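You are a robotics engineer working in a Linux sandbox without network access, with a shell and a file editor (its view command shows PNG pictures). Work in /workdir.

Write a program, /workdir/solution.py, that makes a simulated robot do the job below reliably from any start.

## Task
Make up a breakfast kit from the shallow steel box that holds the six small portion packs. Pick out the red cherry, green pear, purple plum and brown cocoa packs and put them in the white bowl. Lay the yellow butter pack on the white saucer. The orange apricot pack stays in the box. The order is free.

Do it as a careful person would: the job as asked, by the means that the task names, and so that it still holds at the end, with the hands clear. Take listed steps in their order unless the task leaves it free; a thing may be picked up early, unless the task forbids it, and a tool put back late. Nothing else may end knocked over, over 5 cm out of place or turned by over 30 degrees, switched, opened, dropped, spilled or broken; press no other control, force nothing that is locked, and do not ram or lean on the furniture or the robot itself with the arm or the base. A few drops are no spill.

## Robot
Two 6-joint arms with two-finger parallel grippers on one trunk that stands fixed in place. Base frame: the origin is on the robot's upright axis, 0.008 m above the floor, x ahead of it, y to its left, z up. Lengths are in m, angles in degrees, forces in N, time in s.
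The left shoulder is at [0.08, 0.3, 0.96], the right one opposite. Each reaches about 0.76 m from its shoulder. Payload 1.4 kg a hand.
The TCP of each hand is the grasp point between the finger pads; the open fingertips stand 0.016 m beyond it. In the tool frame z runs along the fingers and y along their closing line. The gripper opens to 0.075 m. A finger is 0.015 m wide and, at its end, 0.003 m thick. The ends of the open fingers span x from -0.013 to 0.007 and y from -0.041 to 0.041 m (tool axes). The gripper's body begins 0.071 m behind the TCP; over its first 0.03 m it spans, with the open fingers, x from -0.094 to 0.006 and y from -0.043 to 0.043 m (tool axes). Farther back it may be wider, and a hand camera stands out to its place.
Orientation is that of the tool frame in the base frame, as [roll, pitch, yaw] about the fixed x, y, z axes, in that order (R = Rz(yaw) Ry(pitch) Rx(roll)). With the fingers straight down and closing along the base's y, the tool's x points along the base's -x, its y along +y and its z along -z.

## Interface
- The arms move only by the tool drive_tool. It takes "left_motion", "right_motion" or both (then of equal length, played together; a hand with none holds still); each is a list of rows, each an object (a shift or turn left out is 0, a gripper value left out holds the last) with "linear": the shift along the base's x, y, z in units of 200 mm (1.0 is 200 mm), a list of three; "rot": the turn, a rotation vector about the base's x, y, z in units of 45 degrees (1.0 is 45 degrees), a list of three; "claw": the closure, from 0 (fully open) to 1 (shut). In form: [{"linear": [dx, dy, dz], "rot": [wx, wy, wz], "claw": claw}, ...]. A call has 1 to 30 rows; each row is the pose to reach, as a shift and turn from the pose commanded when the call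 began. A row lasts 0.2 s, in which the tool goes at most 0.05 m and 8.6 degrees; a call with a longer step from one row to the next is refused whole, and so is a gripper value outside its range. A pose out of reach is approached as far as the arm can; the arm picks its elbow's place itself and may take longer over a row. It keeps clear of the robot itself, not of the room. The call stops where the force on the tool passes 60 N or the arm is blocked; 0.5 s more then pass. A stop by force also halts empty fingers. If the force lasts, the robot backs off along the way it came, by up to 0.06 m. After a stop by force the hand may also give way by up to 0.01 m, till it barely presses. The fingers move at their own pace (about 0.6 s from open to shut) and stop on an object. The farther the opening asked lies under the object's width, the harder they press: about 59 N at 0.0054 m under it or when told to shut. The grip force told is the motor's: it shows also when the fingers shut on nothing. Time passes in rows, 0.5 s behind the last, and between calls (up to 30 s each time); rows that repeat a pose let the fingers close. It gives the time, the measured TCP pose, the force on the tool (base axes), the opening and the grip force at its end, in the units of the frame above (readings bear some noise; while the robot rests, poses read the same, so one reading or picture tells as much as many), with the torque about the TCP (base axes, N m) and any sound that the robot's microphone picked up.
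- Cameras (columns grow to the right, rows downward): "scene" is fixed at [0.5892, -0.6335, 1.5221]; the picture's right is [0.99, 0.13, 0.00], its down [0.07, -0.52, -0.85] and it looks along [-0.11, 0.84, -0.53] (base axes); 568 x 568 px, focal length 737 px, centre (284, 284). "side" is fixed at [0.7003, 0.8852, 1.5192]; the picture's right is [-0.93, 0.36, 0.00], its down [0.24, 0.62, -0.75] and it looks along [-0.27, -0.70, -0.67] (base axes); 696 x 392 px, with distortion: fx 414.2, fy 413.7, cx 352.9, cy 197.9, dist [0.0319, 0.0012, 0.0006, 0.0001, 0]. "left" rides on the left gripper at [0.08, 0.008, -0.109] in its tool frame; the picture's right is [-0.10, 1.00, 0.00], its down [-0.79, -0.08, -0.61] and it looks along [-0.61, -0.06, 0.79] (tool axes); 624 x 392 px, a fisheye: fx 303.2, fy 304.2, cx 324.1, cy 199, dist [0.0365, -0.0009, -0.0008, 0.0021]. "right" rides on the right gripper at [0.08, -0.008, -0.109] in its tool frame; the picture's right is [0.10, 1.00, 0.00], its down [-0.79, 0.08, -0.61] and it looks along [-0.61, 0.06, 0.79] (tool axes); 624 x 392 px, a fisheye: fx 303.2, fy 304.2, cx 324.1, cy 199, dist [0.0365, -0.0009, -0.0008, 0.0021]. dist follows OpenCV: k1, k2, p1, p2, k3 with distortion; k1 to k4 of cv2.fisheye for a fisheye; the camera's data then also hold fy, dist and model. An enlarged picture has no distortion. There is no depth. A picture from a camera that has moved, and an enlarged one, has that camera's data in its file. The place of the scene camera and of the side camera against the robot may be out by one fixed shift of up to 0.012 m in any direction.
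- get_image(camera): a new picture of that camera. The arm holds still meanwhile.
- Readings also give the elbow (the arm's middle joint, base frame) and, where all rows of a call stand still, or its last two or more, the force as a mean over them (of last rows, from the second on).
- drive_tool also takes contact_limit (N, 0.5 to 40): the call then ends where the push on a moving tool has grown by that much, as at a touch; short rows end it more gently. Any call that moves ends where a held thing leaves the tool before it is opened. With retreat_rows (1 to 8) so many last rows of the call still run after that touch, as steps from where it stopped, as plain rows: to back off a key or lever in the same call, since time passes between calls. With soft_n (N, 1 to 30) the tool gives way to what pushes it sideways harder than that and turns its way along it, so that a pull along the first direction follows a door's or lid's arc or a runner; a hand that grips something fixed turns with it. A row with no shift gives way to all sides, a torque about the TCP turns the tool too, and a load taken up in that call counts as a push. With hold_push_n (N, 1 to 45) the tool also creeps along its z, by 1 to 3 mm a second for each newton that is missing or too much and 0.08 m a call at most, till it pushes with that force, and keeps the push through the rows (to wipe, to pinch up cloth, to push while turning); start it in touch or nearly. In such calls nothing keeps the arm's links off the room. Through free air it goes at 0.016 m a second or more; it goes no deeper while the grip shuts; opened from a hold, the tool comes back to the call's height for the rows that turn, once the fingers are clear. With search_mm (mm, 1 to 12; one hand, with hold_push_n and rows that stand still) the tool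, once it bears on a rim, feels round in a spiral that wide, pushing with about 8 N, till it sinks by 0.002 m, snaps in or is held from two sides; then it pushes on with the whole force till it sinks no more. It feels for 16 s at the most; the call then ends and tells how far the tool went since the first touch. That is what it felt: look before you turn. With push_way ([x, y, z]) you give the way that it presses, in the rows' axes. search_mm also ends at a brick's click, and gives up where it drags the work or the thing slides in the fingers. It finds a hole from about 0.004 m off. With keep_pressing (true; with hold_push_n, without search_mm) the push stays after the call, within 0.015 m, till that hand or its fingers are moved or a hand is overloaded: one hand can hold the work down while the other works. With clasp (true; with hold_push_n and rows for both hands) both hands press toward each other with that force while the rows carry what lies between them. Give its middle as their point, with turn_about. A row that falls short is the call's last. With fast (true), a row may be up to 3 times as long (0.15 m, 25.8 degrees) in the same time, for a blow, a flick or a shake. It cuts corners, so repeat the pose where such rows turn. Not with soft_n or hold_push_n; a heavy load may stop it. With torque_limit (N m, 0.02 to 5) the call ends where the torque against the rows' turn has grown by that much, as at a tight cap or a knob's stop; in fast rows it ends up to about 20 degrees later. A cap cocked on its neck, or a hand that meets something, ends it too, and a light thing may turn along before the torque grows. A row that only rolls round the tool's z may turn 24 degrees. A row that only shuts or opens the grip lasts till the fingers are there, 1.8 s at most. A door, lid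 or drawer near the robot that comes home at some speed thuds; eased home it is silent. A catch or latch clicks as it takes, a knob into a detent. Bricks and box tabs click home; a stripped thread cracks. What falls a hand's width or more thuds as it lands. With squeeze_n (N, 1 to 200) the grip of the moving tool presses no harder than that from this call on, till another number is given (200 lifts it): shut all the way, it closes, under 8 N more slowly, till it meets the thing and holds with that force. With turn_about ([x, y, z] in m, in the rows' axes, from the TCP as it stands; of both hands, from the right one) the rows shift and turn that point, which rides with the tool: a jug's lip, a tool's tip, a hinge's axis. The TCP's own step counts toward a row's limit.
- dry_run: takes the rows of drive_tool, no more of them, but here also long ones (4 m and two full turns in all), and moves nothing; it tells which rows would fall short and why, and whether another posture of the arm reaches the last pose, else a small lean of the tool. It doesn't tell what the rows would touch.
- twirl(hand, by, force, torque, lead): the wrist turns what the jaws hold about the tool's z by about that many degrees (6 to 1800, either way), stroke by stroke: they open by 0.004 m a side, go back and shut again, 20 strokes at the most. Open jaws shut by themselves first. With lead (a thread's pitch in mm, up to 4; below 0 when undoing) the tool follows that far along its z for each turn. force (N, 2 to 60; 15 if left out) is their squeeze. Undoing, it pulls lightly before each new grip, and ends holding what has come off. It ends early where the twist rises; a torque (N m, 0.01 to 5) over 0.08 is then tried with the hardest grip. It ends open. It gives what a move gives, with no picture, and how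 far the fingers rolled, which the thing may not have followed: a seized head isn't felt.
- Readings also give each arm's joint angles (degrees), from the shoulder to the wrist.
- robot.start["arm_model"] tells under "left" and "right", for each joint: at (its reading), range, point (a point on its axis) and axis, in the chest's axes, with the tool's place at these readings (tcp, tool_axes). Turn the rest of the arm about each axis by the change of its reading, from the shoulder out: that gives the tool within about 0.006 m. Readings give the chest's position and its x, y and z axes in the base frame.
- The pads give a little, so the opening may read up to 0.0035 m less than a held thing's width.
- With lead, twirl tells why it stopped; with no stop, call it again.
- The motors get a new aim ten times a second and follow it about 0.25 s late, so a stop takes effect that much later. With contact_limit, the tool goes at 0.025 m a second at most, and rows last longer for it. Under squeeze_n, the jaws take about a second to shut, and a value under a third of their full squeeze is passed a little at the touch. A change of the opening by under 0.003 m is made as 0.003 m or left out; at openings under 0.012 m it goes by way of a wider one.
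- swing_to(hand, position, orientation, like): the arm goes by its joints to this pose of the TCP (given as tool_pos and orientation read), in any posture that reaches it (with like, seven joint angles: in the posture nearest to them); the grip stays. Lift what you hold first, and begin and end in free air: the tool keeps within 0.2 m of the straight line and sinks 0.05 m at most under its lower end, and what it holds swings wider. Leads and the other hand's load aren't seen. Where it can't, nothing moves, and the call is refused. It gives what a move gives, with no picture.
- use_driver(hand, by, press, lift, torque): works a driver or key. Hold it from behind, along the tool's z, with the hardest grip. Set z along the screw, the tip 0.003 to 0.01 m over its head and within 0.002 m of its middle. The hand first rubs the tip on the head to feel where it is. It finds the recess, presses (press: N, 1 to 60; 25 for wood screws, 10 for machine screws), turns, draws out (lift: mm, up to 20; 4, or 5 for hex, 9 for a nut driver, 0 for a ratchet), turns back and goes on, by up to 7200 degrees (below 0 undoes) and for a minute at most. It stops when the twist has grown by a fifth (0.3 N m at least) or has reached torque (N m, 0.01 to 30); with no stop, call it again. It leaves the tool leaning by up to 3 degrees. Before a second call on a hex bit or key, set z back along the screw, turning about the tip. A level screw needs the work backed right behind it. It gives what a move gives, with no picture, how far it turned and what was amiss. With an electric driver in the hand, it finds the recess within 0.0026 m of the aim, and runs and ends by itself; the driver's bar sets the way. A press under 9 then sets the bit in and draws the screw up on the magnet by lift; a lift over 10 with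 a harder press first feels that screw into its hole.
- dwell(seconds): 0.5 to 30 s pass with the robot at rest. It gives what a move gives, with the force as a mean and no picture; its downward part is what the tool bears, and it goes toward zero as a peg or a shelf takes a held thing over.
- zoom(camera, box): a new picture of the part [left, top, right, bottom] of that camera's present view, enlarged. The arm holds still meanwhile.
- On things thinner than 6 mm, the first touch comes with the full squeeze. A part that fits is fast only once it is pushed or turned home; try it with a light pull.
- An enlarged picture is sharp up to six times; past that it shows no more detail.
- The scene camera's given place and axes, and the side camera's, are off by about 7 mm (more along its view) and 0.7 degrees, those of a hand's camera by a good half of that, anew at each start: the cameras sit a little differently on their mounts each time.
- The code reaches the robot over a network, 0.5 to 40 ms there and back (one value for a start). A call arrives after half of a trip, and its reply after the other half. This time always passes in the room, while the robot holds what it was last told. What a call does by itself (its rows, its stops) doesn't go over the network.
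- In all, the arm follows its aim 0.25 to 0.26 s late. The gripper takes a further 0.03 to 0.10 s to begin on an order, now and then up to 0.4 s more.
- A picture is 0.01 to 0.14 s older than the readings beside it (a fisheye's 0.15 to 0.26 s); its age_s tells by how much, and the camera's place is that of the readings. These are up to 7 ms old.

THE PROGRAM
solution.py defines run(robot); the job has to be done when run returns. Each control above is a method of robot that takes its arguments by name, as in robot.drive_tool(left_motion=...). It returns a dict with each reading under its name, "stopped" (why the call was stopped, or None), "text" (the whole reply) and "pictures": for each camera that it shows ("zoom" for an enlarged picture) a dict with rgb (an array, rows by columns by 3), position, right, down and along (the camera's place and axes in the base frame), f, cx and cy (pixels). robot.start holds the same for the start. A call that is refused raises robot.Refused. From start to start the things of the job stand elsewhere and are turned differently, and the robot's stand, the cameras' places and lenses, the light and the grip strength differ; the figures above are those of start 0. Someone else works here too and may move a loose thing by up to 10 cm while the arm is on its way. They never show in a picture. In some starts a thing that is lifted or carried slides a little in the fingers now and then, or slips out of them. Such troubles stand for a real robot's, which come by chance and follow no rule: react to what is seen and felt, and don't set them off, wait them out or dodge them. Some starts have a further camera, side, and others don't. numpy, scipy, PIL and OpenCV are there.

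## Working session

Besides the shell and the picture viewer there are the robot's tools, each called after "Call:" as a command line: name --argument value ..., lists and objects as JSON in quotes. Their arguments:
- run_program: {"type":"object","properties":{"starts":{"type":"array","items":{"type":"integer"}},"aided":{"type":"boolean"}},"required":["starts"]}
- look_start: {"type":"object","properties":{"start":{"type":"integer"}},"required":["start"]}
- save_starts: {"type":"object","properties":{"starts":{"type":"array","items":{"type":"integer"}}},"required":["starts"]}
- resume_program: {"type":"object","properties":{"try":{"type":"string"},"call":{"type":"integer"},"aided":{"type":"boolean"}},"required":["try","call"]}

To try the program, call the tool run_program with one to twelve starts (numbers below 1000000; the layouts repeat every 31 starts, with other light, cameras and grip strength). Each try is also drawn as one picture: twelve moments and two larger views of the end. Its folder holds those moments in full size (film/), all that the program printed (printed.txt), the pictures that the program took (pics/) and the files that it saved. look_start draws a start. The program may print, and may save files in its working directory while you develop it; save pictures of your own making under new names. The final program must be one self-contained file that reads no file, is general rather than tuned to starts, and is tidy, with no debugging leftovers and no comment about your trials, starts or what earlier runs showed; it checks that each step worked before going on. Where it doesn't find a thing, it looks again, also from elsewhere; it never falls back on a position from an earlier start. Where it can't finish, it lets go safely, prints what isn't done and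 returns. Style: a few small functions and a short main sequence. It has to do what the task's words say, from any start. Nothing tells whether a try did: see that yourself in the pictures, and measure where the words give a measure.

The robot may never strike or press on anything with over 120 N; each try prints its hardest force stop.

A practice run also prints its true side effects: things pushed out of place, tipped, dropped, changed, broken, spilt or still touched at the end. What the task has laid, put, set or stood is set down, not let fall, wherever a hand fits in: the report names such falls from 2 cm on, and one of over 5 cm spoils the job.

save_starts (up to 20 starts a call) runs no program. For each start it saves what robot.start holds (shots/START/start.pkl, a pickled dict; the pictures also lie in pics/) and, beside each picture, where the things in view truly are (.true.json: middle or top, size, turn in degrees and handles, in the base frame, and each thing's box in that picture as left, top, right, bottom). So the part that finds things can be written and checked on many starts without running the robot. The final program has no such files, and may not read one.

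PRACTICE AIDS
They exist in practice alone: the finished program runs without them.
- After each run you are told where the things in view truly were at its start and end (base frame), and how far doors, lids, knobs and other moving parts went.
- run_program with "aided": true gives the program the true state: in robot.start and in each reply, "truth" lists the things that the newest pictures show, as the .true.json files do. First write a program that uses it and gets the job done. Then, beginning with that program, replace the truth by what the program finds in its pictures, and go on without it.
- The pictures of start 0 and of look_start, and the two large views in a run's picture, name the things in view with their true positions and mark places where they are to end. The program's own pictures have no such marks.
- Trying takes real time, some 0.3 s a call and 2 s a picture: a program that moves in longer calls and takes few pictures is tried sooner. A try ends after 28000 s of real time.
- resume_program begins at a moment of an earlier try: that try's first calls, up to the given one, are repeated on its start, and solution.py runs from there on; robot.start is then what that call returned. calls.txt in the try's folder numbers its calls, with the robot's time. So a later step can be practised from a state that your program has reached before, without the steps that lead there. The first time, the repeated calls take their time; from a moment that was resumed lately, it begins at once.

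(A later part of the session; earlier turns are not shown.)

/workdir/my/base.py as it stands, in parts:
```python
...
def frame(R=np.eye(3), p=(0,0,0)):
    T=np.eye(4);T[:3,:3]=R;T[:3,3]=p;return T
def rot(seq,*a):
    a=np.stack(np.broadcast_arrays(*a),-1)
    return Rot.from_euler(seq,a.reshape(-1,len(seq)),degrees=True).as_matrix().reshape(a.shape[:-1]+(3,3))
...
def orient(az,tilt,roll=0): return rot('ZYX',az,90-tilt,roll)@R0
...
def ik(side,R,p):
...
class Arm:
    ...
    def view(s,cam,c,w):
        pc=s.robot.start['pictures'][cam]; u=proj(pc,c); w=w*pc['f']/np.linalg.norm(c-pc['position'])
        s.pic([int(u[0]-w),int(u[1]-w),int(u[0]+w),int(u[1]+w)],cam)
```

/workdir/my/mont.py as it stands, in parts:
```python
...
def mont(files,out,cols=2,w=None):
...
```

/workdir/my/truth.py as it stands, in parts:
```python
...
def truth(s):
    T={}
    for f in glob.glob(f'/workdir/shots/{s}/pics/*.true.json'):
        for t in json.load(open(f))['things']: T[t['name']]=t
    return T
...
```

View /workdir/my/a.png

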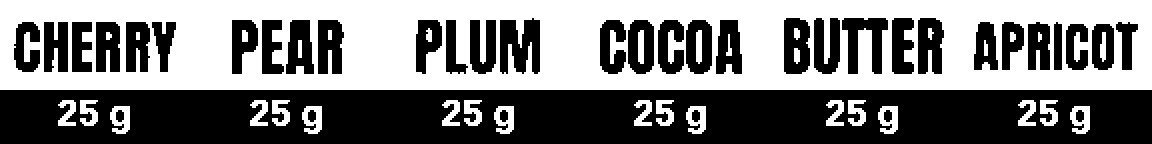

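```bash
cd /workdir; cat > my/vis.py <<'E'
import base64,zlib
NAMES=('cherry','pear','plum','cocoa','butter','apricot')
PRINT=open('/workdir/my/labels.txt').read()
LABEL=dict(zip(NAMES,np.unpackbits(np.frombuffer(zlib.decompress(base64.b64decode(PRINT)),'u1')).reshape(6,72,96).astype('f4')))
PACK=np.array([0.0443,0.0333,0.0145])
def apply(T,P): return P@T[:3,:3].T+T[:3,3]
def blur(a,s): return cv2.GaussianBlur(a,(0,0),s)
class View:
    def __init__(s,pic):
        s.pic=pic; s.rgb=pic['rgb'].astype('f4'); s.pale=s.rgb.min(2)
        s.T=frame(Rot.from_matrix(np.c_[pic['right'],pic['down'],pic['along']]).as_matrix(),pic['position'])
    def pixel(s,P):
        c=s.pic; d=(P-s.T[:3,3])@s.T[:3,:3]; r=np.hypot(d[...,0],d[...,1])+1e-9
        if c.get('model')=='fisheye':
            a=np.arctan2(r,d[...,2]); k=a*np.polyval([*c['dist'][::-1],1],a*a)
        else:
            k=r/np.maximum(d[...,2],1e-3)
            if 'dist' in c: k=k*np.polyval([c['dist'][1],c['dist'][0],1],k*k)
        return d[...,:2]*(k/r)[...,None]*[c['f'],c.get('fy',c['f'])]+[c['cx'],c['cy']]
    def sample(s,img,P):
        m=np.clip(s.pixel(P)-0.5,-9,9999).astype('f4'); return cv2.remap(img,m[...,0],m[...,1],cv2.INTER_LINEAR)
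def grid(nx,ny,step):
    x,y=np.meshgrid((np.arange(nx)-(nx-1)/2)*step,((ny-1)/2-np.arange(ny))*step); return np.stack([x,y,0*x],-1)
def fit_label(view,name,T,scale=1,tilt_sd=5,z_sd=0.03):
    step=PACK[0]/96*scale; X=grid(96,72,step)[2:-2,2:-2]; T0=T
    prior=np.diag([0,0,1/z_sd,57.3/tilt_sd,57.3/tilt_sd,0])*0.5
    for sigma in (5,5,5,3,3,3,2,2,2,1.3,1.3,1.3):
        I=blur(view.sample(view.pale,apply(T,X)),sigma); M=blur(LABEL[name][2:-2,2:-2],sigma)
        A=np.stack([M,1+0*M,M*X[...,0],M*X[...,1]],-1).reshape(-1,4); w=np.ones(M.size)
        for _ in range(2):
            c=np.linalg.lstsq(A*w[:,None],I.ravel()*w,rcond=None)[0]; gain=max(c[0],5)
            res=(I.ravel()-A@c)/gain; w=1/np.sqrt(1+(res/0.15)**2)
        gy,gx=np.gradient((I/gain+M)/2); g=np.stack([gx,-gy,0*gx],-1)/step
        ray=X-apply(np.linalg.inv(T),view.T[:3,3]); g[...,2]=-(g*ray).sum(-1)/ray[...,2]
        J=np.c_[np.concatenate([g,np.cross(X,g)],-1).reshape(-1,6),A]*w[:,None]
        D=np.linalg.inv(T0)@T; off=np.r_[D[:3,3],Rot.from_matrix(D[:3,:3]).as_rotvec()]
        d=np.linalg.lstsq(np.r_[J,np.c_[prior,np.zeros((6,4))]],-np.r_[res*w,prior@off],rcond=None)[0]
        T=T@frame(Rot.from_rotvec(d[3:6]).as_matrix(),d[:3])
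    return T,np.corrcoef(I.ravel(),M.ravel())[0,1]
def search_label(view,names,centre,reach,yaws=range(0,360,10),step=0.00125):
    n=int(2*reach/step)+48; G=grid(n,n,step)+centre
    top=blur(view.sample(view.pale,G),0.8); best={}
    for yaw in yaws:
        M=cv2.getRotationMatrix2D(((n-1)/2,(n-1)/2),-yaw,1); im=cv2.warpAffine(top,M,(n,n))
        for name in names:
            t=blur(cv2.resize(LABEL[name],(round(PACK[0]/step),round(PACK[1]/step)),interpolation=cv2.INTER_AREA),0.8)[1:-1,1:-1]
            _,s,_,(i,j)=cv2.minMaxLoc(cv2.matchTemplate(im+np.random.rand(n,n).astype('f4')*4,t,cv2.TM_CCOEFF_NORMED))
            if s>best.get(name,(0,))[0]:
                R=rot('Z',yaw); best[name]=(s,frame(R,centre+R@[i+(t.shape[1]-n)/2,(n-t.shape[0])/2-j,0]*step))
    return best
E
cat > my/t1.py <<'E'
exec(open('my/base.py').read());exec(open('my/vis.py').read())
np.set_printoptions(precision=1,suppress=True,linewidth=200)
L=[l for l in pickle.load(open('runs/005_start0/log.pkl','rb')) if l[0]=='pic']
for k,l in enumerate(L):
    _,cam,Tt,pic,tr,w,q=l
    if cam!='left':continue
    v=View(pic)
    for t in tr:
        n=t['name'].split()[0]
        if n not in NAMES: continue
        c=np.array([*t['centre'][:2],t['foot_top_z'][1]])
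        u=v.pixel(c)
        if not(20<u[0]<pic['rgb'].shape[1]-20 and 20<u[1]<pic['rgb'].shape[0]-20): continue
        s,T=search_label(v,[n],c,0.03,range(160,201,10))[n]
        T,sc=fit_label(v,n,T,0.0438/0.0443,10)
        if sc<0.85: print(k,n,round(s,2),round(sc,2));continue
        Tp=frame(rot('Z',t['yaw']),c); E=Tp@np.linalg.inv(T); Ttrue=E@Tt
        print(k,'Z' if 'model' not in pic else 'F',n,round(s,2),round(sc,3),'tcp err',(Ttrue[:3,3]-Tt[:3,3])*1000,'rot',Rot.from_matrix(E[:3,:3]).as_rotvec(degrees=True),'q',np.array(q)[[0,1,3,4,5,6]])
E
time python3 my/t1.py
```

```text
6 F cherry 0.93 0.926 tcp err [ 8.4  1.1 -3.8] rot [-1.4 -2.8 -0.8] q [ 8.4 45.9 42.9 80.6 91.3  8.1]
6 F pear 0.92 0.947 tcp err [ 9.1  1.7 -2.2] rot [-1.4 -2.3 -0.9] q [ 8.4 45.9 42.9 80.6 91.3  8.1]
6 F plum 0.83 0.858 tcp err [ 9.  -0.1 -4.1] rot [-0.6 -3.1 -0.5] q [ 8.4 45.9 42.9 80.6 91.3  8.1]
6 F cocoa 0.93 0.931 tcp err [ 8.7  0.8 -2.8] rot [-1.2 -2.6 -0.5] q [ 8.4 45.9 42.9 80.6 91.3  8.1]
6 butter 0.68 0.6
6 apricot 0.54 0.45
7 Z cherry 0.91 0.929 tcp err [ 8.5 -0.3 -2.8] rot [-1.  -2.2 -0.6] q [ 8.4 45.9 42.9 80.6 91.3  8.1]
7 Z pear 0.93 0.958 tcp err [ 8.4  0.8 -3.3] rot [-1.1 -2.8 -0.8] q [ 8.4 45.9 42.9 80.6 91.3  8.1]
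7 Z plum 0.8 0.857 tcp err [ 9.4  0.4 -5.3] rot [-1.  -3.2 -0.7] q [ 8.4 45.9 42.9 80.6 91.3  8.1]
7 Z cocoa 0.93 0.972 tcp err [ 9.4  0.6 -5. ] rot [-1.  -2.9 -0.8] q [ 8.4 45.9 42.9 80.6 91.3  8.1]
7 butter 0.67 0.61
7 apricot 0.52 0.6
8 Z cherry 0.9 0.993 tcp err [9.2 1.8 1.3] rot [-0.4 -3.  -0.5] q [-1.2 39.  68.7 50.9 89.7 -1. ]
9 Z cherry 0.83 0.887 tcp err [8.8 0.8 2. ] rot [-0.7 -2.7 -0.2] q [ 8.5 39.3 66.6 51.9 92.9  7.6]
9 Z pear 0.9 0.968 tcp err [8.6 1.4 1.6] rot [-0.9 -3.2 -0.9] q [ 8.5 39.3 66.6 51.9 92.9  7.6]
9 Z cocoa 0.82 0.921 tcp err [8.4 1.4 2.2] rot [-0.8 -2.6 -0.9] q [ 8.5 39.3 66.6 51.9 92.9  7.6]
10 Z plum 0.86 0.944 tcp err [ 8.2 -0.8  1. ] rot [-0.9 -2.8 -0.7] q [18.3 41.3 63.9 51.2 97.3 16.5]
10 Z apricot 0.78 0.912 tcp err [ 7.8 -0.7  1.8] rot [-0.9 -2.3 -0.9] q [18.3 41.3 63.9 51.2 97.3 16.5]
11 plum 0.71 0.68
11 Z apricot 0.7 0.935 tcp err [ 6.  -1.8  5.7] rot [-1.  -2.2 -1.5] q [ 18.1  49.   54.1  40.5 100.7  14.8]
12 pear 0.71 0.71
12 Z cocoa 0.75 0.934 tcp err [ 7.7 -0.1  5.6] rot [-0.6 -2.5 -1.4] q [ 8.  46.3 61.  37.7 94.8  6.7]
13 cherry 0.67 0.79
13 Z butter 0.74 0.934 tcp err [6.4 1.8 6.9] rot [-0.2 -2.3 -1.2] q [-2.2 44.3 64.2 36.2 88.8 -1.6]
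14 Z cherry 0.82 0.942 tcp err [7.5 1.  7. ] rot [-0.7 -2.6 -0.6] q [ 8.  44.5 62.  37.1 94.4  6.3]
14 pear 0.64 0.62
14 Z cocoa 0.75 0.952 tcp err [7.7 0.9 6.3] rot [-0.7 -2.8 -1.2] q [ 8.  44.5 62.  37.1 94.4  6.3]
14 butter 0.64 0.84
14 apricot 0.43 0.19
15 Z cherry 0.86 0.962 tcp err [7.7 0.7 6.3] rot [-0.8 -2.5 -0.7] q [ 7.9 45.1 62.1 37.3 94.4  6.3]
15 Z pear 0.75 0.884 tcp err [7.3 0.4 6.7] rot [-0.6 -3.3 -1.2] q [ 7.9 45.1 62.1 37.3 94.4  6.3]
15 Z cocoa 0.76 0.932 tcp err [7.9 0.6 5.8] rot [-0.7 -2.6 -1.3] q [ 7.9 45.1 62.1 37.3 94.4  6.3]
15 butter 0.66 0.85
15 apricot 0.44 0.65
16 Z cherry 0.86 0.958 tcp err [7.6 0.9 6.4] rot [-0.7 -2.5 -0.7] q [ 7.9 45.1 62.1 37.1 94.4  6.3]
16 pear 0.64 0.79
16 Z cocoa 0.75 0.934 tcp err [7.8 0.8 5.9] rot [-0.7 -2.6 -1.3] q [ 7.9 45.1 62.1 37.1 94.4  6.3]
16 butter 0.64 0.82
16 apricot 0.43 0.65
17 F cherry 0.94 0.975 tcp err [11.8 -7.1 -0.5] rot [-1.7 -4.1  0.3] q [ 16.9  32.5  69.   60.   95.7 -23.3]
17 F pear 0.93 0.959 tcp err [10.8 -6.3  0.6] rot [-1.7 -3.8 -0.4] q [ 16.9  32.5  69.   60.   95.7 -23.3]
17 F plum 0.82 0.875 tcp err [12.3 -8.  -2. ] rot [-1.5 -4.2 -0. ] q [ 16.9  32.5  69.   60.   95.7 -23.3]
17 F cocoa 0.84 0.948 tcp err [12.3 -6.8 -1.2] rot [-1.5 -3.8 -0.3] q [ 16.9  32.5  69.   60.   95.7 -23.3]
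17 F butter 0.87 0.918 tcp err [ 8.5 -6.1  1.4] rot [-2.  -3.8 -0.4] q [ 16.9  32.5  69.   60.   95.7 -23.3]
17 F apricot 0.82 0.914 tcp err [11.5 -9.9 -3.3] rot [-1.  -4.8  0.4] q [ 16.9  32.5  69.   60.   95.7 -23.3]
18 Z cherry 0.94 0.986 tcp err [11.5 -7.8  0. ] rot [-1.5 -3.7  0.4] q [ 16.9  32.5  69.   60.   95.7 -23.3]
18 Z pear 0.91 0.96 tcp err [10.3 -6.8  1.2] rot [-1.5 -3.6 -0.2] q [ 16.9  32.5  69.   60.   95.7 -23.3]
18 Z plum 0.8 0.874 tcp err [11.4 -7.5 -0.5] rot [-1.3 -3.9 -0.1] q [ 16.9  32.5  69.   60.   95.7 -23.3]
18 Z cocoa 0.83 0.97 tcp err [11.2 -6.4 -0.4] rot [-1.7 -3.7 -0.3] q [ 16.9  32.5  69.   60.   95.7 -23.3]
18 Z butter 0.85 0.955 tcp err [ 8.4 -7.6  2.3] rot [-1.6 -3.3 -0.2] q [ 16.9  32.5  69.   60.   95.7 -23.3]
18 Z apricot 0.81 0.935 tcp err [10.9 -7.7 -0.6] rot [-1.1 -4.  -0.1] q [ 16.9  32.5  69.   60.   95.7 -23.3]
19 F cherry 0.91 0.954 tcp err [ 6.6  4.2 -0.2] rot [-0.1 -3.4 -1.5] q [ 1.7 27.1 77.1 56.4 90.7 40.9]
19 F pear 0.91 0.948 tcp err [5.9 4.4 0.9] rot [-0.1 -3.3 -1.8] q [ 1.7 27.1 77.1 56.4 90.7 40.9]
19 F plum 0.88 0.937 tcp err [6.7 4.3 0.7] rot [-0.1 -3.1 -1.7] q [ 1.7 27.1 77.1 56.4 90.7 40.9]
19 cocoa 0.71 0.63
19 F butter 0.76 0.869 tcp err [0.4 5.  4.5] rot [-1.3 -3.2 -2.1] q [ 1.7 27.1 77.1 56.4 90.7 40.9]
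19 F apricot 0.83 0.922 tcp err [ 6.9  2.6 -0. ] rot [ 0.4 -3.4 -1.4] q [ 1.7 27.1 77.1 56.4 90.7 40.9]
20 Z cherry 0.92 0.976 tcp err [6.3 4.4 0. ] rot [-0.4 -3.3 -1. ] q [ 1.7 27.1 77.1 56.4 90.7 40.9]
20 Z pear 0.89 0.957 tcp err [5.4 5.3 1. ] rot [-0.5 -3.3 -1.8] q [ 1.7 27.1 77.1 56.4 90.7 40.9]
20 Z plum 0.85 0.945 tcp err [ 6.6  4.5 -0.4] rot [-0.2 -3.4 -1.4] q [ 1.7 27.1 77.1 56.4 90.7 40.9]
20 cocoa 0.68 0.81
20 Z butter 0.79 0.903 tcp err [2.  4.  4.8] rot [-0.7 -2.5 -1.6] q [ 1.7 27.1 77.1 56.4 90.7 40.9]
20 Z apricot 0.81 0.948 tcp err [7.1 5.5 1.3] rot [-0.2 -2.8 -1.7] q [ 1.7 27.1 77.1 56.4 90.7 40.9]
real	0m2.041s
user	0m3.929s
sys	0m0.068s
```

```bash
cd /workdir; cat > my/t2.py <<'E'
exec(open('my/base.py').read());exec(open('my/vis.py').read())
import sys;sys.path.insert(0,'my');from mont import mont
L=[l for l in pickle.load(open('runs/005_start0/log.pkl','rb')) if l[0]=='pic']
print([(k,l[1],l[5]) for k,l in enumerate(L)][20:])
def plot(l,plane,val,xr,zr,s=5000):
    v=View(l[3]);a,b=np.meshgrid(np.arange(xr[0],xr[1],1/s),np.arange(zr[0],zr[1],1/s))
    P=np.stack([a,val+0*a,b],-1) if plane=='y' else np.stack([val+0*a,a,b],-1)
    im=(255*(v.sample(v.rgb,apply(l[2],P))/255).clip(0,1)**0.6).astype('u1').copy()
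    for x in np.arange(-0.2,0.2,0.01):
        i=int(round((x-xr[0])*s));j=int(round((x-zr[0])*s));c=(255,0,0) if abs(x)<1e-6 else (0,255,0)
        if 0<=i<im.shape[1]: im[::4,i]=c
        if 0<=j<im.shape[0]: im[j,::4]=c
    return im
ims=[plot(L[21],'y',-0.04,(-0.11,0.11),(-0.15,0.03),4000),plot(L[21],'y',0.008,(-0.11,0.11),(-0.15,0.03),4000),plot(L[23],'x',0.0,(-0.055,0.055),(-0.06,0.03),8000),plot(L[28],'x',0.0,(-0.055,0.055),(-0.06,0.03),8000)]
mont(ims,'my/a.png',2)
E
python3 my/t2.py
```

```text
[(20, 'left', 0.075), (21, 'scene', 0.075), (22, 'side', 0.075), (23, 'left', 0.075), (24, 'left', 0.0599), (25, 'left', 0.0451), (26, 'left', 0.03), (27, 'left', 0.0151), (28, 'left', 0.0039)]
```

View /workdir/my/a.png

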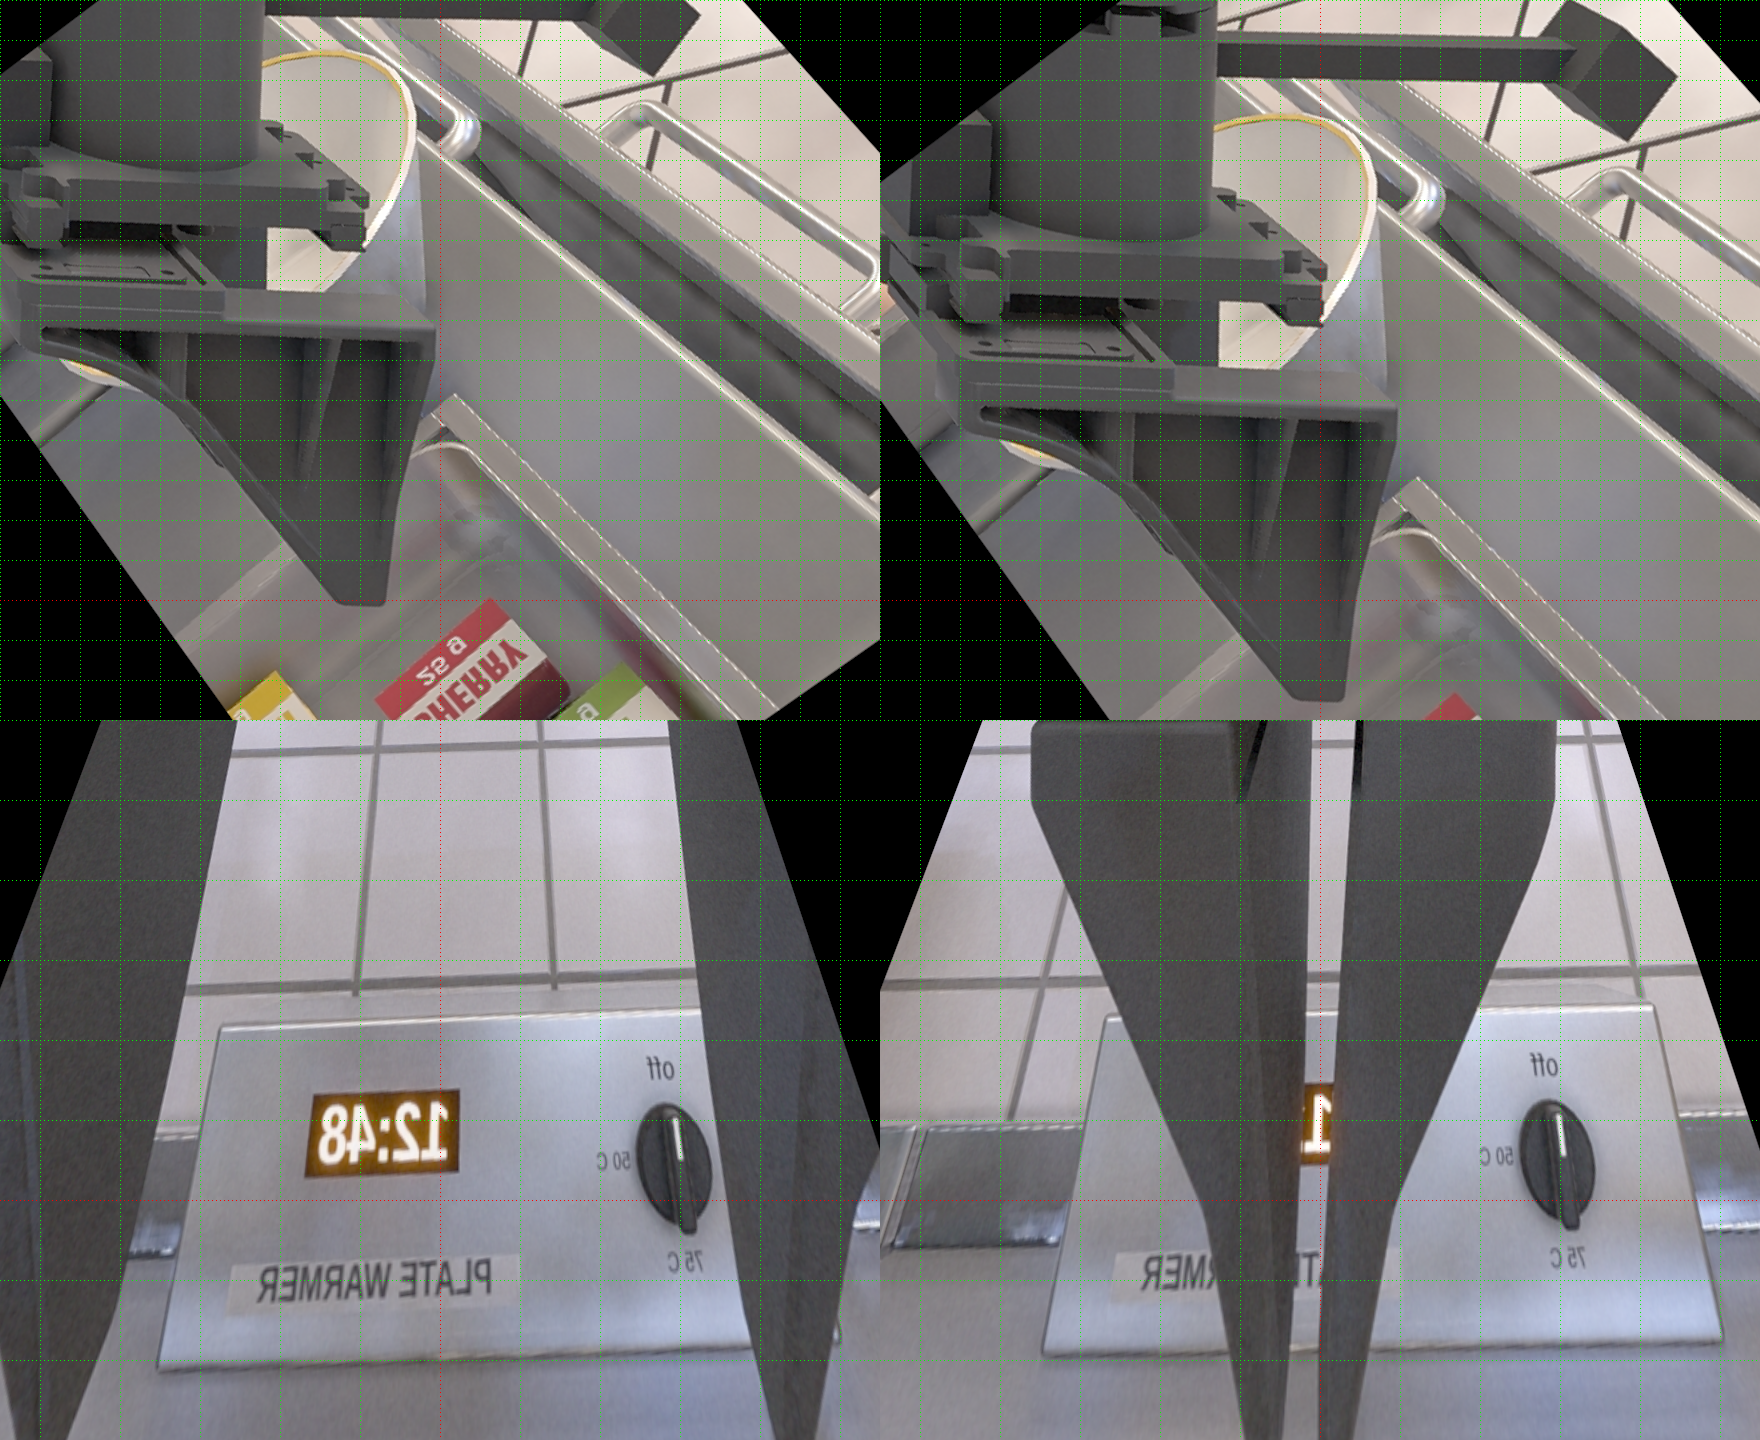

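```bash
cd /workdir; cat >> my/vis.py <<'E'
def finger_outline(gap):
    corners=np.array([[.005,.0085,-.011],[.005,.003,.016],[.005,0,.016],[-.006,0,.016],[-.026,0,-.008]])
    t=[np.linspace(0.1,0.9,n)[:,None] for n in (12,3,5,8)]
    pts=np.vstack([a+(b-a)*k for a,b,k in zip(corners,corners[1:],t)])+[0,gap/2,0]
    way=np.vstack([(b-a)+0*k for a,b,k in zip(corners,corners[1:],t)])
    return np.r_[pts,pts*[1,-1,1]],np.r_[way,-way*[1,-1,1]]
def mount_shift(view,tool,gap):
    pts,way=finger_outline(gap); pts=apply(tool,pts); way=way@tool[:3,:3].T
    out=np.cross(pts-view.T[:3,3],way); out*=0.0006/np.linalg.norm(out,axis=1)[:,None]
    img=np.log(blur(view.rgb.mean(2),1)+10); best=np.zeros(3)
    for step,n in ((0.001,(10,10,16)),(0.00025,(5,5,8))):
        S=best+step*np.stack(np.meshgrid(*[np.arange(-k,k+1) for k in n]),-1).reshape(-1,3)@view.T[:3,:3].T
        P=pts-S[:,None]
        score=np.tanh((view.sample(img,P+out)-view.sample(img,P-out))/0.25).mean(1)
        best=S[score.argmax()]
    return best@tool[:3,:3],score.max()
E
cat > my/t3.py <<'E'
exec(open('my/base.py').read());exec(open('my/vis.py').read())
import sys;sys.path.insert(0,'my');from mont import mont
np.set_printoptions(precision=1,suppress=True,linewidth=200)
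L=[l for l in pickle.load(open('runs/005_start0/log.pkl','rb')) if l[0]=='pic']
ims=[]
for k in (6,7,17,18,19,23,24,25,26):
    l=L[k];v=View(l[3]);s,sc=mount_shift(v,l[2],l[5]);print(k,s*1000,round(sc,2))
    if k in(23,26):
        im=l[3]['rgb'].copy()
        for u in v.pixel(apply(l[2],finger_outline(l[5])[0]-s)): cv2.circle(im,(int(u[0]),int(u[1])),1,(255,0,0),-1)
        ims.append(im[100:330])
mont(ims,'my/a.png',1,1248)
for h in ('left','right'):
  A=[]
  for s in range(40):
    d=pickle.load(open(f'shots/{s}/start.pkl','rb'));T=frame(rot('xyz',*d[h+'_orientation']),d[h+'_tool_pos']);v=View(d['pictures'][h])
    x,sc=mount_shift(v,T,0.075);A.append([*(x@T[:3,:3].T@v.T[:3,:3]*1000),sc*100])
  A=np.array(A);print(h,A.T);g=A[:,3]>55;print(A[g].mean(0),A[g].std(0),g.sum())
E
python3 my/t3.py
```

```text
6 [-8.6  1.4  7.7] 0.86
7 [-8.5  1.2  7.5] 0.86
17 [-8.8  0.9  7.5] 0.92
18 [-8.8  0.9  7.5] 0.93
19 [-8.8  1.4  8.2] 0.96
23 [-8.6  0.9  7.3] 0.98
24 [-8.9  1.1  7.2] 0.93
25 [-8.9  0.9  6.8] 0.99
26 [-9.3  0.8  8.1] 0.98
left [[  1.7   1.7   3.2  -0.2  -1.    1.   -1.    3.    1.8   1.7  -0.8  -3.3  -1.5  -1.8   0.5  -3.8   2.3  -0.3   2.    4.    1.8   2.    0.7  -1.7   1.2   2.5   0.5  -2.    2.3  -1.5   0.7  -6.8
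   -5.3  -0.5   1.3  -4.    2.7  -0.8   4.8  -5.2]
 [  2.   -2.    0.2  -0.   -2.   -0.2   0.   -0.2  -1.2  -3.7   1.    3.    2.5  -0.8  -0.5  -0.5  -0.   -7.   -0.3  -1.5  -1.3   1.   -0.8  -0.2  -0.    4.   -2.2   3.5   1.3  -1.5  -2.2  -5.5
    1.   -0.   -1.   -2.5  -2.5   1.   -1.8  -0.8]
 [ 11.5  -0.7  -1.5   4.8   3.2   3.2  -1.8   6.   -8.8  11.   -1.2  -1.3  -3.7  -0.8  -4.7   2.8   6.8   5.   -6.5  -8.2  -3.3   4.8   8.5  -1.5   6.5   2.2  -2.5   9.2  -6.8   2.3  -3.5   0.5
    0.   -0.2  -6.    8.2   1.7  -1.2 -10.3   0.5]
 [ 88.2  66.7  78.3  77.2  88.7  77.4  72.8  76.5  82.2  78.6  81.5  83.2  91.1  78.7  83.4  90.3  89.2  75.3  90.2  80.4  80.1  63.6  75.9  83.9  89.   91.2  89.7  83.9  79.3  79.9  75.4  67.5
   72.3  80.1  88.9  83.7  80.9  69.9  66.9  82.5]]
[ 0.1 -0.5  0.6 80.4] [2.6 2.1 5.4 7.2] 40
right [[  2.2   2.7  -2.8   2.3   3.8   0.5  -1.7  -1.5  -1.5   2.5   0.8   1.    1.2   2.8  -3.    2.8   0.5   2.2  -2.8   2.2  -1.   -3.5   6.8  -1.5   0.8  10.5  -0.5   1.5  -2.3  -0.5   2.    0.5
   -1.   -1.5  -3.5   1.    1.8  -0.5  -0.2   2.7]
 [  1.8  -1.8  -3.5  -1.8   5.5  -0.   -0.7  -1.5   1.5   1.3   2.8  -0.5  -0.7  -2.2  -1.5  -2.7  -4.   -4.8  -1.8  -2.5   3.5  -1.2   2.3   1.3  -3.   -8.5  -0.5  -1.  -10.5  -7.3   0.8   1.2
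   -1.2   2.3  -1.2   1.8  -3.3  -2.8   3.2  -2. ]
 [  2.3   2.5  -5.5  11.5  -3.3  -0.5  -1.5   0.5  -0.7   0.8  -4.7   9.8   3.5 -12.7   4.7   5.5   4.2   1.    6.    3.7   5.   -0.7   8.5   6.5  -5.3 -11.7   3.3   3.    1.5  -8.   -7.8   1.
   11.2   6.3   6.7   1.8   3.8   8.5  -0.2  -3. ]
 [ 71.7  62.9  88.   69.2  56.3  56.9  76.3  63.7  73.6  85.4  63.7  87.5  75.2  57.5  85.5  71.   71.2  62.3  58.4  88.4  57.   65.5  48.5  84.4  57.3  39.   76.7  79.   50.8  60.9  82.2  78.6
   87.8  89.5  84.   63.1  67.1  72.3  57.2  72.6]]
[ 0.3 -0.7  1.6 71.9] [ 2.   2.5  5.3 10.8] 37
```

View /workdir/my/a.png

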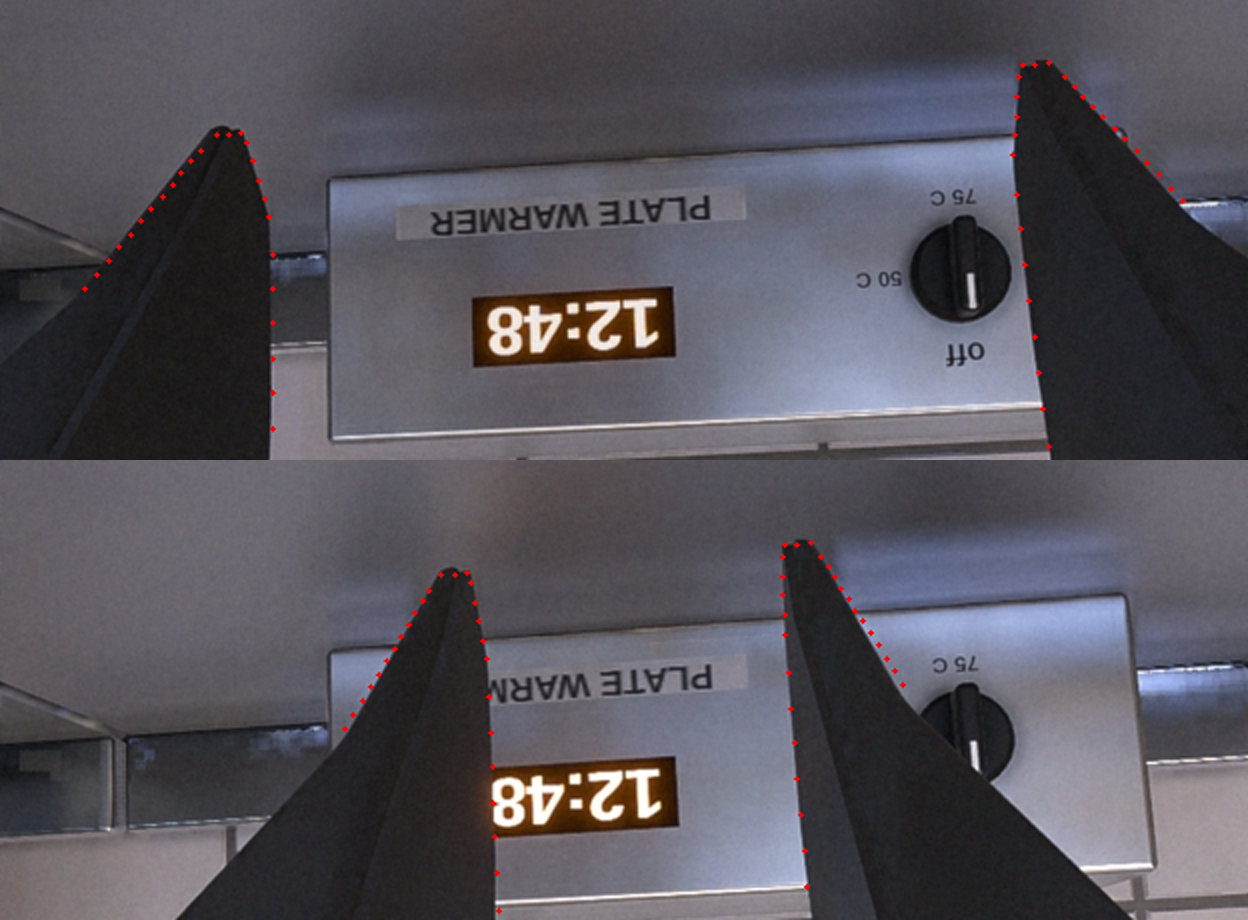

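```bash
cd /workdir; cat > my/plan.py <<'E'
TRAY=np.array([0.265,0.162,0.030]); TRAY_RIM=0.0095; TRAY_FLOOR=0.004
DISH={'bowl':dict(radius=0.072,height=0.058,floor=0.42,base=0.005),'saucer':dict(radius=0.068,height=0.0195,floor=0.55,base=0.005)}
def combos(*axes): return [a.ravel() for a in np.meshgrid(*axes,indexing='ij')]
def unit(az): return np.stack([np.cos(np.radians(az)),np.sin(np.radians(az)),0*az],-1)
def box_points(size,nx=3,ny=3,nz=2): return np.stack(combos(*[np.linspace(-s/2,s/2,n) for s,n in zip(size,(nx,ny,nz))]),-1)
def hand_points(side,gap):
    d=np.r_[0:0.04:0.005,0.04:0.08:0.008]; thick=np.interp(d,[0,0.027,0.069],[0.003,0.008,0.026])
    e=d[:8:2]
    finger=np.r_[np.c_[0.005+0*d,gap/2+thick,0.016-d],np.c_[-0.006-0.85*e,gap/2+0.003+0.1*e,0.016-e],[[0.005,gap/2,0.016],[-0.006,gap/2,0.016]]]
    body=box_points([0.11,0.1,0.04],2,5,3)+[-0.044,0,-0.08]
    stick=np.linspace([0.015,0.008*side,-0.11],[0.075,0.008*side,-0.11],7)
    camera=box_points([0.03]*3,3,2,3)@rot('Y',-37.7).T+[0.0885,0.008*side,-0.12]
    return np.r_[finger,finger*[1,-1,1],body,stick,camera]
class World:
    def height(s,P,skip=None):
        H=np.zeros(P.shape[:-1]); xy=P[...,:2]
        u=np.abs((xy-s.tray[:2,3])@s.tray[:2,:2])-TRAY[:2]/2
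        H=np.interp(u.max(-1),[-TRAY_RIM-0.005,-TRAY_RIM-0.001,0.002,0.003],[TRAY_FLOOR,TRAY[2],TRAY[2],0])
        for n,(c,r) in s.dishes.items():
            d=DISH[n]; H=np.maximum(H,np.interp(np.linalg.norm(xy-c[:2],axis=-1),[d['floor']*r,r-0.003,r+0.006,r+0.007],[d['base'],d['height'],d['height'],0]))
        H=H+s.counter
        for n,T in s.packs.items():
            if n!=skip:
                out=(np.abs((xy-T[:2,3])@T[:2,:2])-PACK[:2]/2).max(-1)
                H=np.maximum(H,T[2,3]+PACK[2]/2-4*np.maximum(out,0))
        return H
def strain(side,R,p):
    q,span=ik(side,R,p)
    over=np.max([np.abs(q[...,3])-82,np.abs(q[...,4])-75,np.abs(q[...,5])-110,np.abs(q[...,0])-100],0)
    return np.where((over>0)|(span>0.511),np.inf,np.maximum(span-0.495,0)/0.016)
def plan_grasp(w,side,name):
    T=w.packs[name]; yaw=np.degrees(np.arctan2(T[1,0],T[0,0])); out=[]
    for turn in range(4):
        width,length=PACK[[1,0]] if turn%2==0 else PACK[[0,1]]
        for room in (0.007,0.005,0.0035):
            tilt,back,bias=combos(np.arange(10,56,2.5),[0,0.12,0.24],[-0.0015,0,0.0015])
            R=orient(yaw+90*turn,tilt); a=unit(yaw+90*turn)
            tip=T[:3,3]-np.outer(back*length,a)+R[:,:,1]*bias[:,None]-[0,0,PACK[2]/2]
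            p=tip-R@[0.005,0,0.016]-0.005*a+[0,0,0.001]
            P=np.einsum('nij,kj->nki',R,hand_points(side,width+2*room))+p[:,None]
            hit=np.maximum(w.height(P,name)-P[...,2],0).max(1)
            cost=strain(side,R,p)+hit*300+tilt/30+back*3+(0.007-room+abs(bias))*150
            for t in np.unique(tilt):
                i=np.where(tilt==t,cost,np.inf).argmin()
                if tilt[i]==t and np.isfinite(cost[i]): out.append((cost[i],frame(R[i],p[i]),width+2*room,dict(turn=turn,tilt=t,back=back[i],room=room,bias=bias[i],hit=round(hit[i]*1000,1),span=ik(side,R[i],p[i])[1].round(3))))
    return sorted(out,key=lambda o:o[0])
def plan_release(w,side,held,gap,spot,leeway,rest):
    az0=np.degrees(np.arctan2(spot[1]-0.3*side,spot[0]-0.06))
    az,tilt,roll,near=combos(az0+np.arange(-30,31,15.),np.arange(10,71,2.5),np.arange(-60,61,15.),np.linspace(0,leeway,4))
    R=orient(az,tilt,roll); p=spot-near[:,None]*unit(az0)-R@held[:3,3]; p[:,2]=rest
    pts=np.r_[apply(held,box_points(PACK)),hand_points(side,gap)]
    P=np.einsum('nij,kj->nki',R,pts)+p[:,None]
    need=w.height(P)-P[...,2]; p[:,2]+=need.max(1)
    fall=need.max(1)-need[:,:18].max(1); lean=np.degrees(np.arccos(np.abs((R@held[:3,2])[:,2]).clip(0,1)))
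    cost=strain(side,R,p)+fall*150+(lean/25)**2+near*40+(np.abs(az-az0)+np.abs(roll))/100
    i=cost.argmin()
    return cost[i],frame(R[i],p[i]),dict(az=round(az[i]-az0),tilt=tilt[i],roll=roll[i],near=near[i].round(3),fall=round(fall[i]*1000),lean=round(lean[i]),up=round((p[i,2]+(R[i]@held[:3,3])[2]-rest)*1000),span=ik(side,R[i],p[i])[1].round(3))
E
cat > my/t4.py <<'E'
for f in ('base','vis','plan'): exec(open(f'my/{f}.py').read())
import sys;sys.path.insert(0,'my');from truth import truth
def world(s):
    T=truth(s);w=World();w.counter=T['saucer']['foot_top_z'][0]
    w.packs={n:frame(rot('Z',T[n+' portion']['yaw']),T[n+' portion']['centre']) for n in NAMES[:5]}
    c=w.packs['cocoa'];w.packs['apricot']=c@frame(p=[0,0.09,0]);w.tray=c@frame(rot('Z',90),[0.035,0,0])
    w.dishes={'bowl':(np.array(T['cereal bowl']['centre']),0.072),'saucer':(np.array(T['saucer']['centre']),sum(T['saucer']['size'][:2])/4)}
    return w
f=lambda d:' '.join(f'{k}={float(v):g}' for k,v in d.items())
if __name__=='__main__':
 for s in (0,1,7,12,19,20,24,26,30):
    w=world(s);side=-1 if s==30 else 1
    for n in NAMES[:5]:
        G=plan_grasp(w,side,n); T=w.packs.pop(n)
        if not G: print(s,n,'NO');continue
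        d='saucer' if n=='butter' else 'bowl'
        best=None
        for g in G[:60:5]:
            r=plan_release(w,side,np.linalg.inv(g[1])@T,0.042,w.dishes[d][0],0.03,w.counter+0.012)
            if best is None or g[0]+r[0]<best[0]: best=(g[0]+r[0],g,r)
        _,g,r=best
        if n in('cherry','plum','butter') or s in(26,30): print(s,n[:3],round(g[0],1),f(g[3]),'|',round(r[0],1),f(r[2]))
E
time python3 my/t4.py
```

```text
0 che 0.5 turn=2 tilt=15 back=0 room=0.007 bias=0 hit=0 span=0.486 | 0.0 az=0 tilt=15 roll=0 near=0 fall=0 lean=0 up=0 span=0.489
0 plu 0.7 turn=2 tilt=20 back=0 room=0.007 bias=0 hit=0 span=0.487 | 0.0 az=0 tilt=20 roll=0 near=0 fall=0 lean=0 up=0 span=0.467
0 but 1.0 turn=2 tilt=30 back=0 room=0.007 bias=0 hit=0 span=0.49 | 0.2 az=0 tilt=40 roll=0 near=0 fall=0 lean=10 up=4 span=0.491
1 che 0.9 turn=2 tilt=27.5 back=0 room=0.007 bias=0 hit=0 span=0.448 | 0.1 az=0 tilt=35 roll=0 near=0 fall=0 lean=7 up=3 span=0.494
1 plu 0.8 turn=2 tilt=25 back=0 room=0.007 bias=0 hit=0 span=0.494 | 0.2 az=0 tilt=35 roll=0 near=0 fall=0 lean=10 up=4 span=0.494
1 but 1.2 turn=2 tilt=32.5 back=0 room=0.007 bias=0 hit=0 span=0.496 | 0.3 az=0 tilt=45 roll=0 near=0 fall=0 lean=13 up=5 span=0.488
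7 che 0.6 turn=2 tilt=17.5 back=0 room=0.007 bias=0 hit=0 span=0.487 | 0.1 az=0 tilt=25 roll=0 near=0 fall=0 lean=7 up=3 span=0.488
7 plu 0.8 turn=2 tilt=22.5 back=0 room=0.007 bias=0 hit=0 span=0.488 | 0.0 az=0 tilt=25 roll=0 near=0 fall=0 lean=2 up=1 span=0.487
7 but 1.1 turn=2 tilt=32.5 back=0 room=0.007 bias=0 hit=0 span=0.491 | 1.9 az=0 tilt=57.5 roll=0 near=0.01 fall=0 lean=25 up=9 span=0.501
12 che 1.2 turn=2 tilt=35 back=0 room=0.007 bias=0 hit=0 span=0.489 | 1.7 az=0 tilt=52.5 roll=0 near=0.03 fall=0 lean=18 up=36 span=0.496
12 plu 1.2 turn=2 tilt=35 back=0 room=0.007 bias=0 hit=0 span=0.426 | 1.7 az=0 tilt=52.5 roll=0 near=0.03 fall=0 lean=18 up=36 span=0.496
12 but 2.5 turn=2 tilt=50 back=0 room=0.0035 bias=-0.0015 hit=0 span=0.496 | 0.0 az=0 tilt=50 roll=0 near=0 fall=0 lean=0 up=0 span=0.358
19 che 0.8 turn=2 tilt=25 back=0 room=0.007 bias=0 hit=0 span=0.49 | 0.0 az=0 tilt=30 roll=0 near=0 fall=0 lean=5 up=2 span=0.489
19 plu 1.1 turn=2 tilt=32.5 back=0 room=0.007 bias=0 hit=0 span=0.49 | 0.0 az=0 tilt=32.5 roll=0 near=0 fall=0 lean=0 up=0 span=0.477
19 but 1.6 turn=2 tilt=40 back=0 room=0.007 bias=-0.0015 hit=0 span=0.493 | 2.9 az=0 tilt=60 roll=0 near=0.03 fall=3 lean=20 up=17 span=0.505
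20 che 1.1 turn=2 tilt=32.5 back=0 room=0.007 bias=0 hit=0 span=0.446 | 0.1 az=0 tilt=40 roll=0 near=0 fall=0 lean=7 up=3 span=0.495
20 plu 1.0 turn=2 tilt=30 back=0 room=0.007 bias=0 hit=0 span=0.49 | 0.2 az=0 tilt=40 roll=0 near=0 fall=0 lean=10 up=4 span=0.496
20 but 1.5 turn=2 tilt=37.5 back=0 room=0.007 bias=-0.0015 hit=0 span=0.493 | 0.4 az=0 tilt=52.5 roll=0 near=0 fall=0 lean=15 up=6 span=0.494
24 che 1.5 turn=2 tilt=45 back=0 room=0.007 bias=0 hit=0 span=0.423 | 1.5 az=0 tilt=57.5 roll=0 near=0.03 fall=0 lean=13 up=36 span=0.493
24 plu 1.8 turn=2 tilt=45 back=0 room=0.005 bias=0 hit=0 span=0.408 | 1.5 az=0 tilt=57.5 roll=0 near=0.03 fall=0 lean=13 up=36 span=0.493
24 but 2.0 turn=2 tilt=45 back=0 room=0.005 bias=0 hit=0.5 span=0.495 | 0.0 az=0 tilt=45 roll=0 near=0 fall=0 lean=0 up=0 span=0.46
26 che 1.8 turn=2 tilt=47.5 back=0 room=0.007 bias=0 hit=0.6 span=0.425 | 2.8 az=0 tilt=67.5 roll=0 near=0.03 fall=4 lean=20 up=40 span=0.5
26 pea 1.9 turn=2 tilt=47.5 back=0 room=0.005 bias=0 hit=0 span=0.407 | 2.8 az=0 tilt=67.5 roll=0 near=0.03 fall=4 lean=20 up=40 span=0.5
26 plu 1.4 turn=2 tilt=42.5 back=0 room=0.007 bias=0 hit=0 span=0.423 | 3.3 az=0 tilt=67.5 roll=0 near=0.03 fall=5 lean=25 up=40 span=0.501
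26 coc 1.5 turn=2 tilt=45 back=0 room=0.007 bias=0 hit=0 span=0.488 | 3.0 az=0 tilt=67.5 roll=0 near=0.03 fall=4 lean=23 up=40 span=0.501
26 but 2.1 turn=2 tilt=47.5 back=0 room=0.007 bias=-0.0015 hit=0.6 span=0.497 | 0.0 az=0 tilt=47.5 roll=0 near=0 fall=0 lean=0 up=0 span=0.485
30 che 1.4 turn=2 tilt=40 back=0 room=0.007 bias=0 hit=0 span=0.496 | 1.5 az=0 tilt=52.5 roll=0 near=0.03 fall=0 lean=13 up=36 span=0.493
30 pea 1.3 turn=2 tilt=40 back=0 room=0.007 bias=0 hit=0 span=0.429 | 1.5 az=0 tilt=52.5 roll=0 near=0.03 fall=0 lean=13 up=36 span=0.493
30 plu 1.4 turn=2 tilt=42.5 back=0 room=0.007 bias=0 hit=0 span=0.357 | 1.4 az=0 tilt=52.5 roll=0 near=0.03 fall=0 lean=10 up=35 span=0.493
30 coc 1.4 turn=2 tilt=42.5 back=0 room=0.007 bias=0 hit=0 span=0.461 | 1.4 az=0 tilt=52.5 roll=0 near=0.03 fall=0 lean=10 up=35 span=0.493
30 but 3.0 turn=2 tilt=52.5 back=0 room=0.005 bias=-0.0015 hit=0.9 span=0.503 | 0.0 az=0 tilt=52.5 roll=0 near=0 fall=0 lean=0 up=0 span=0.258
real	0m59.332s
user	0m57.424s
sys	0m2.028s
```

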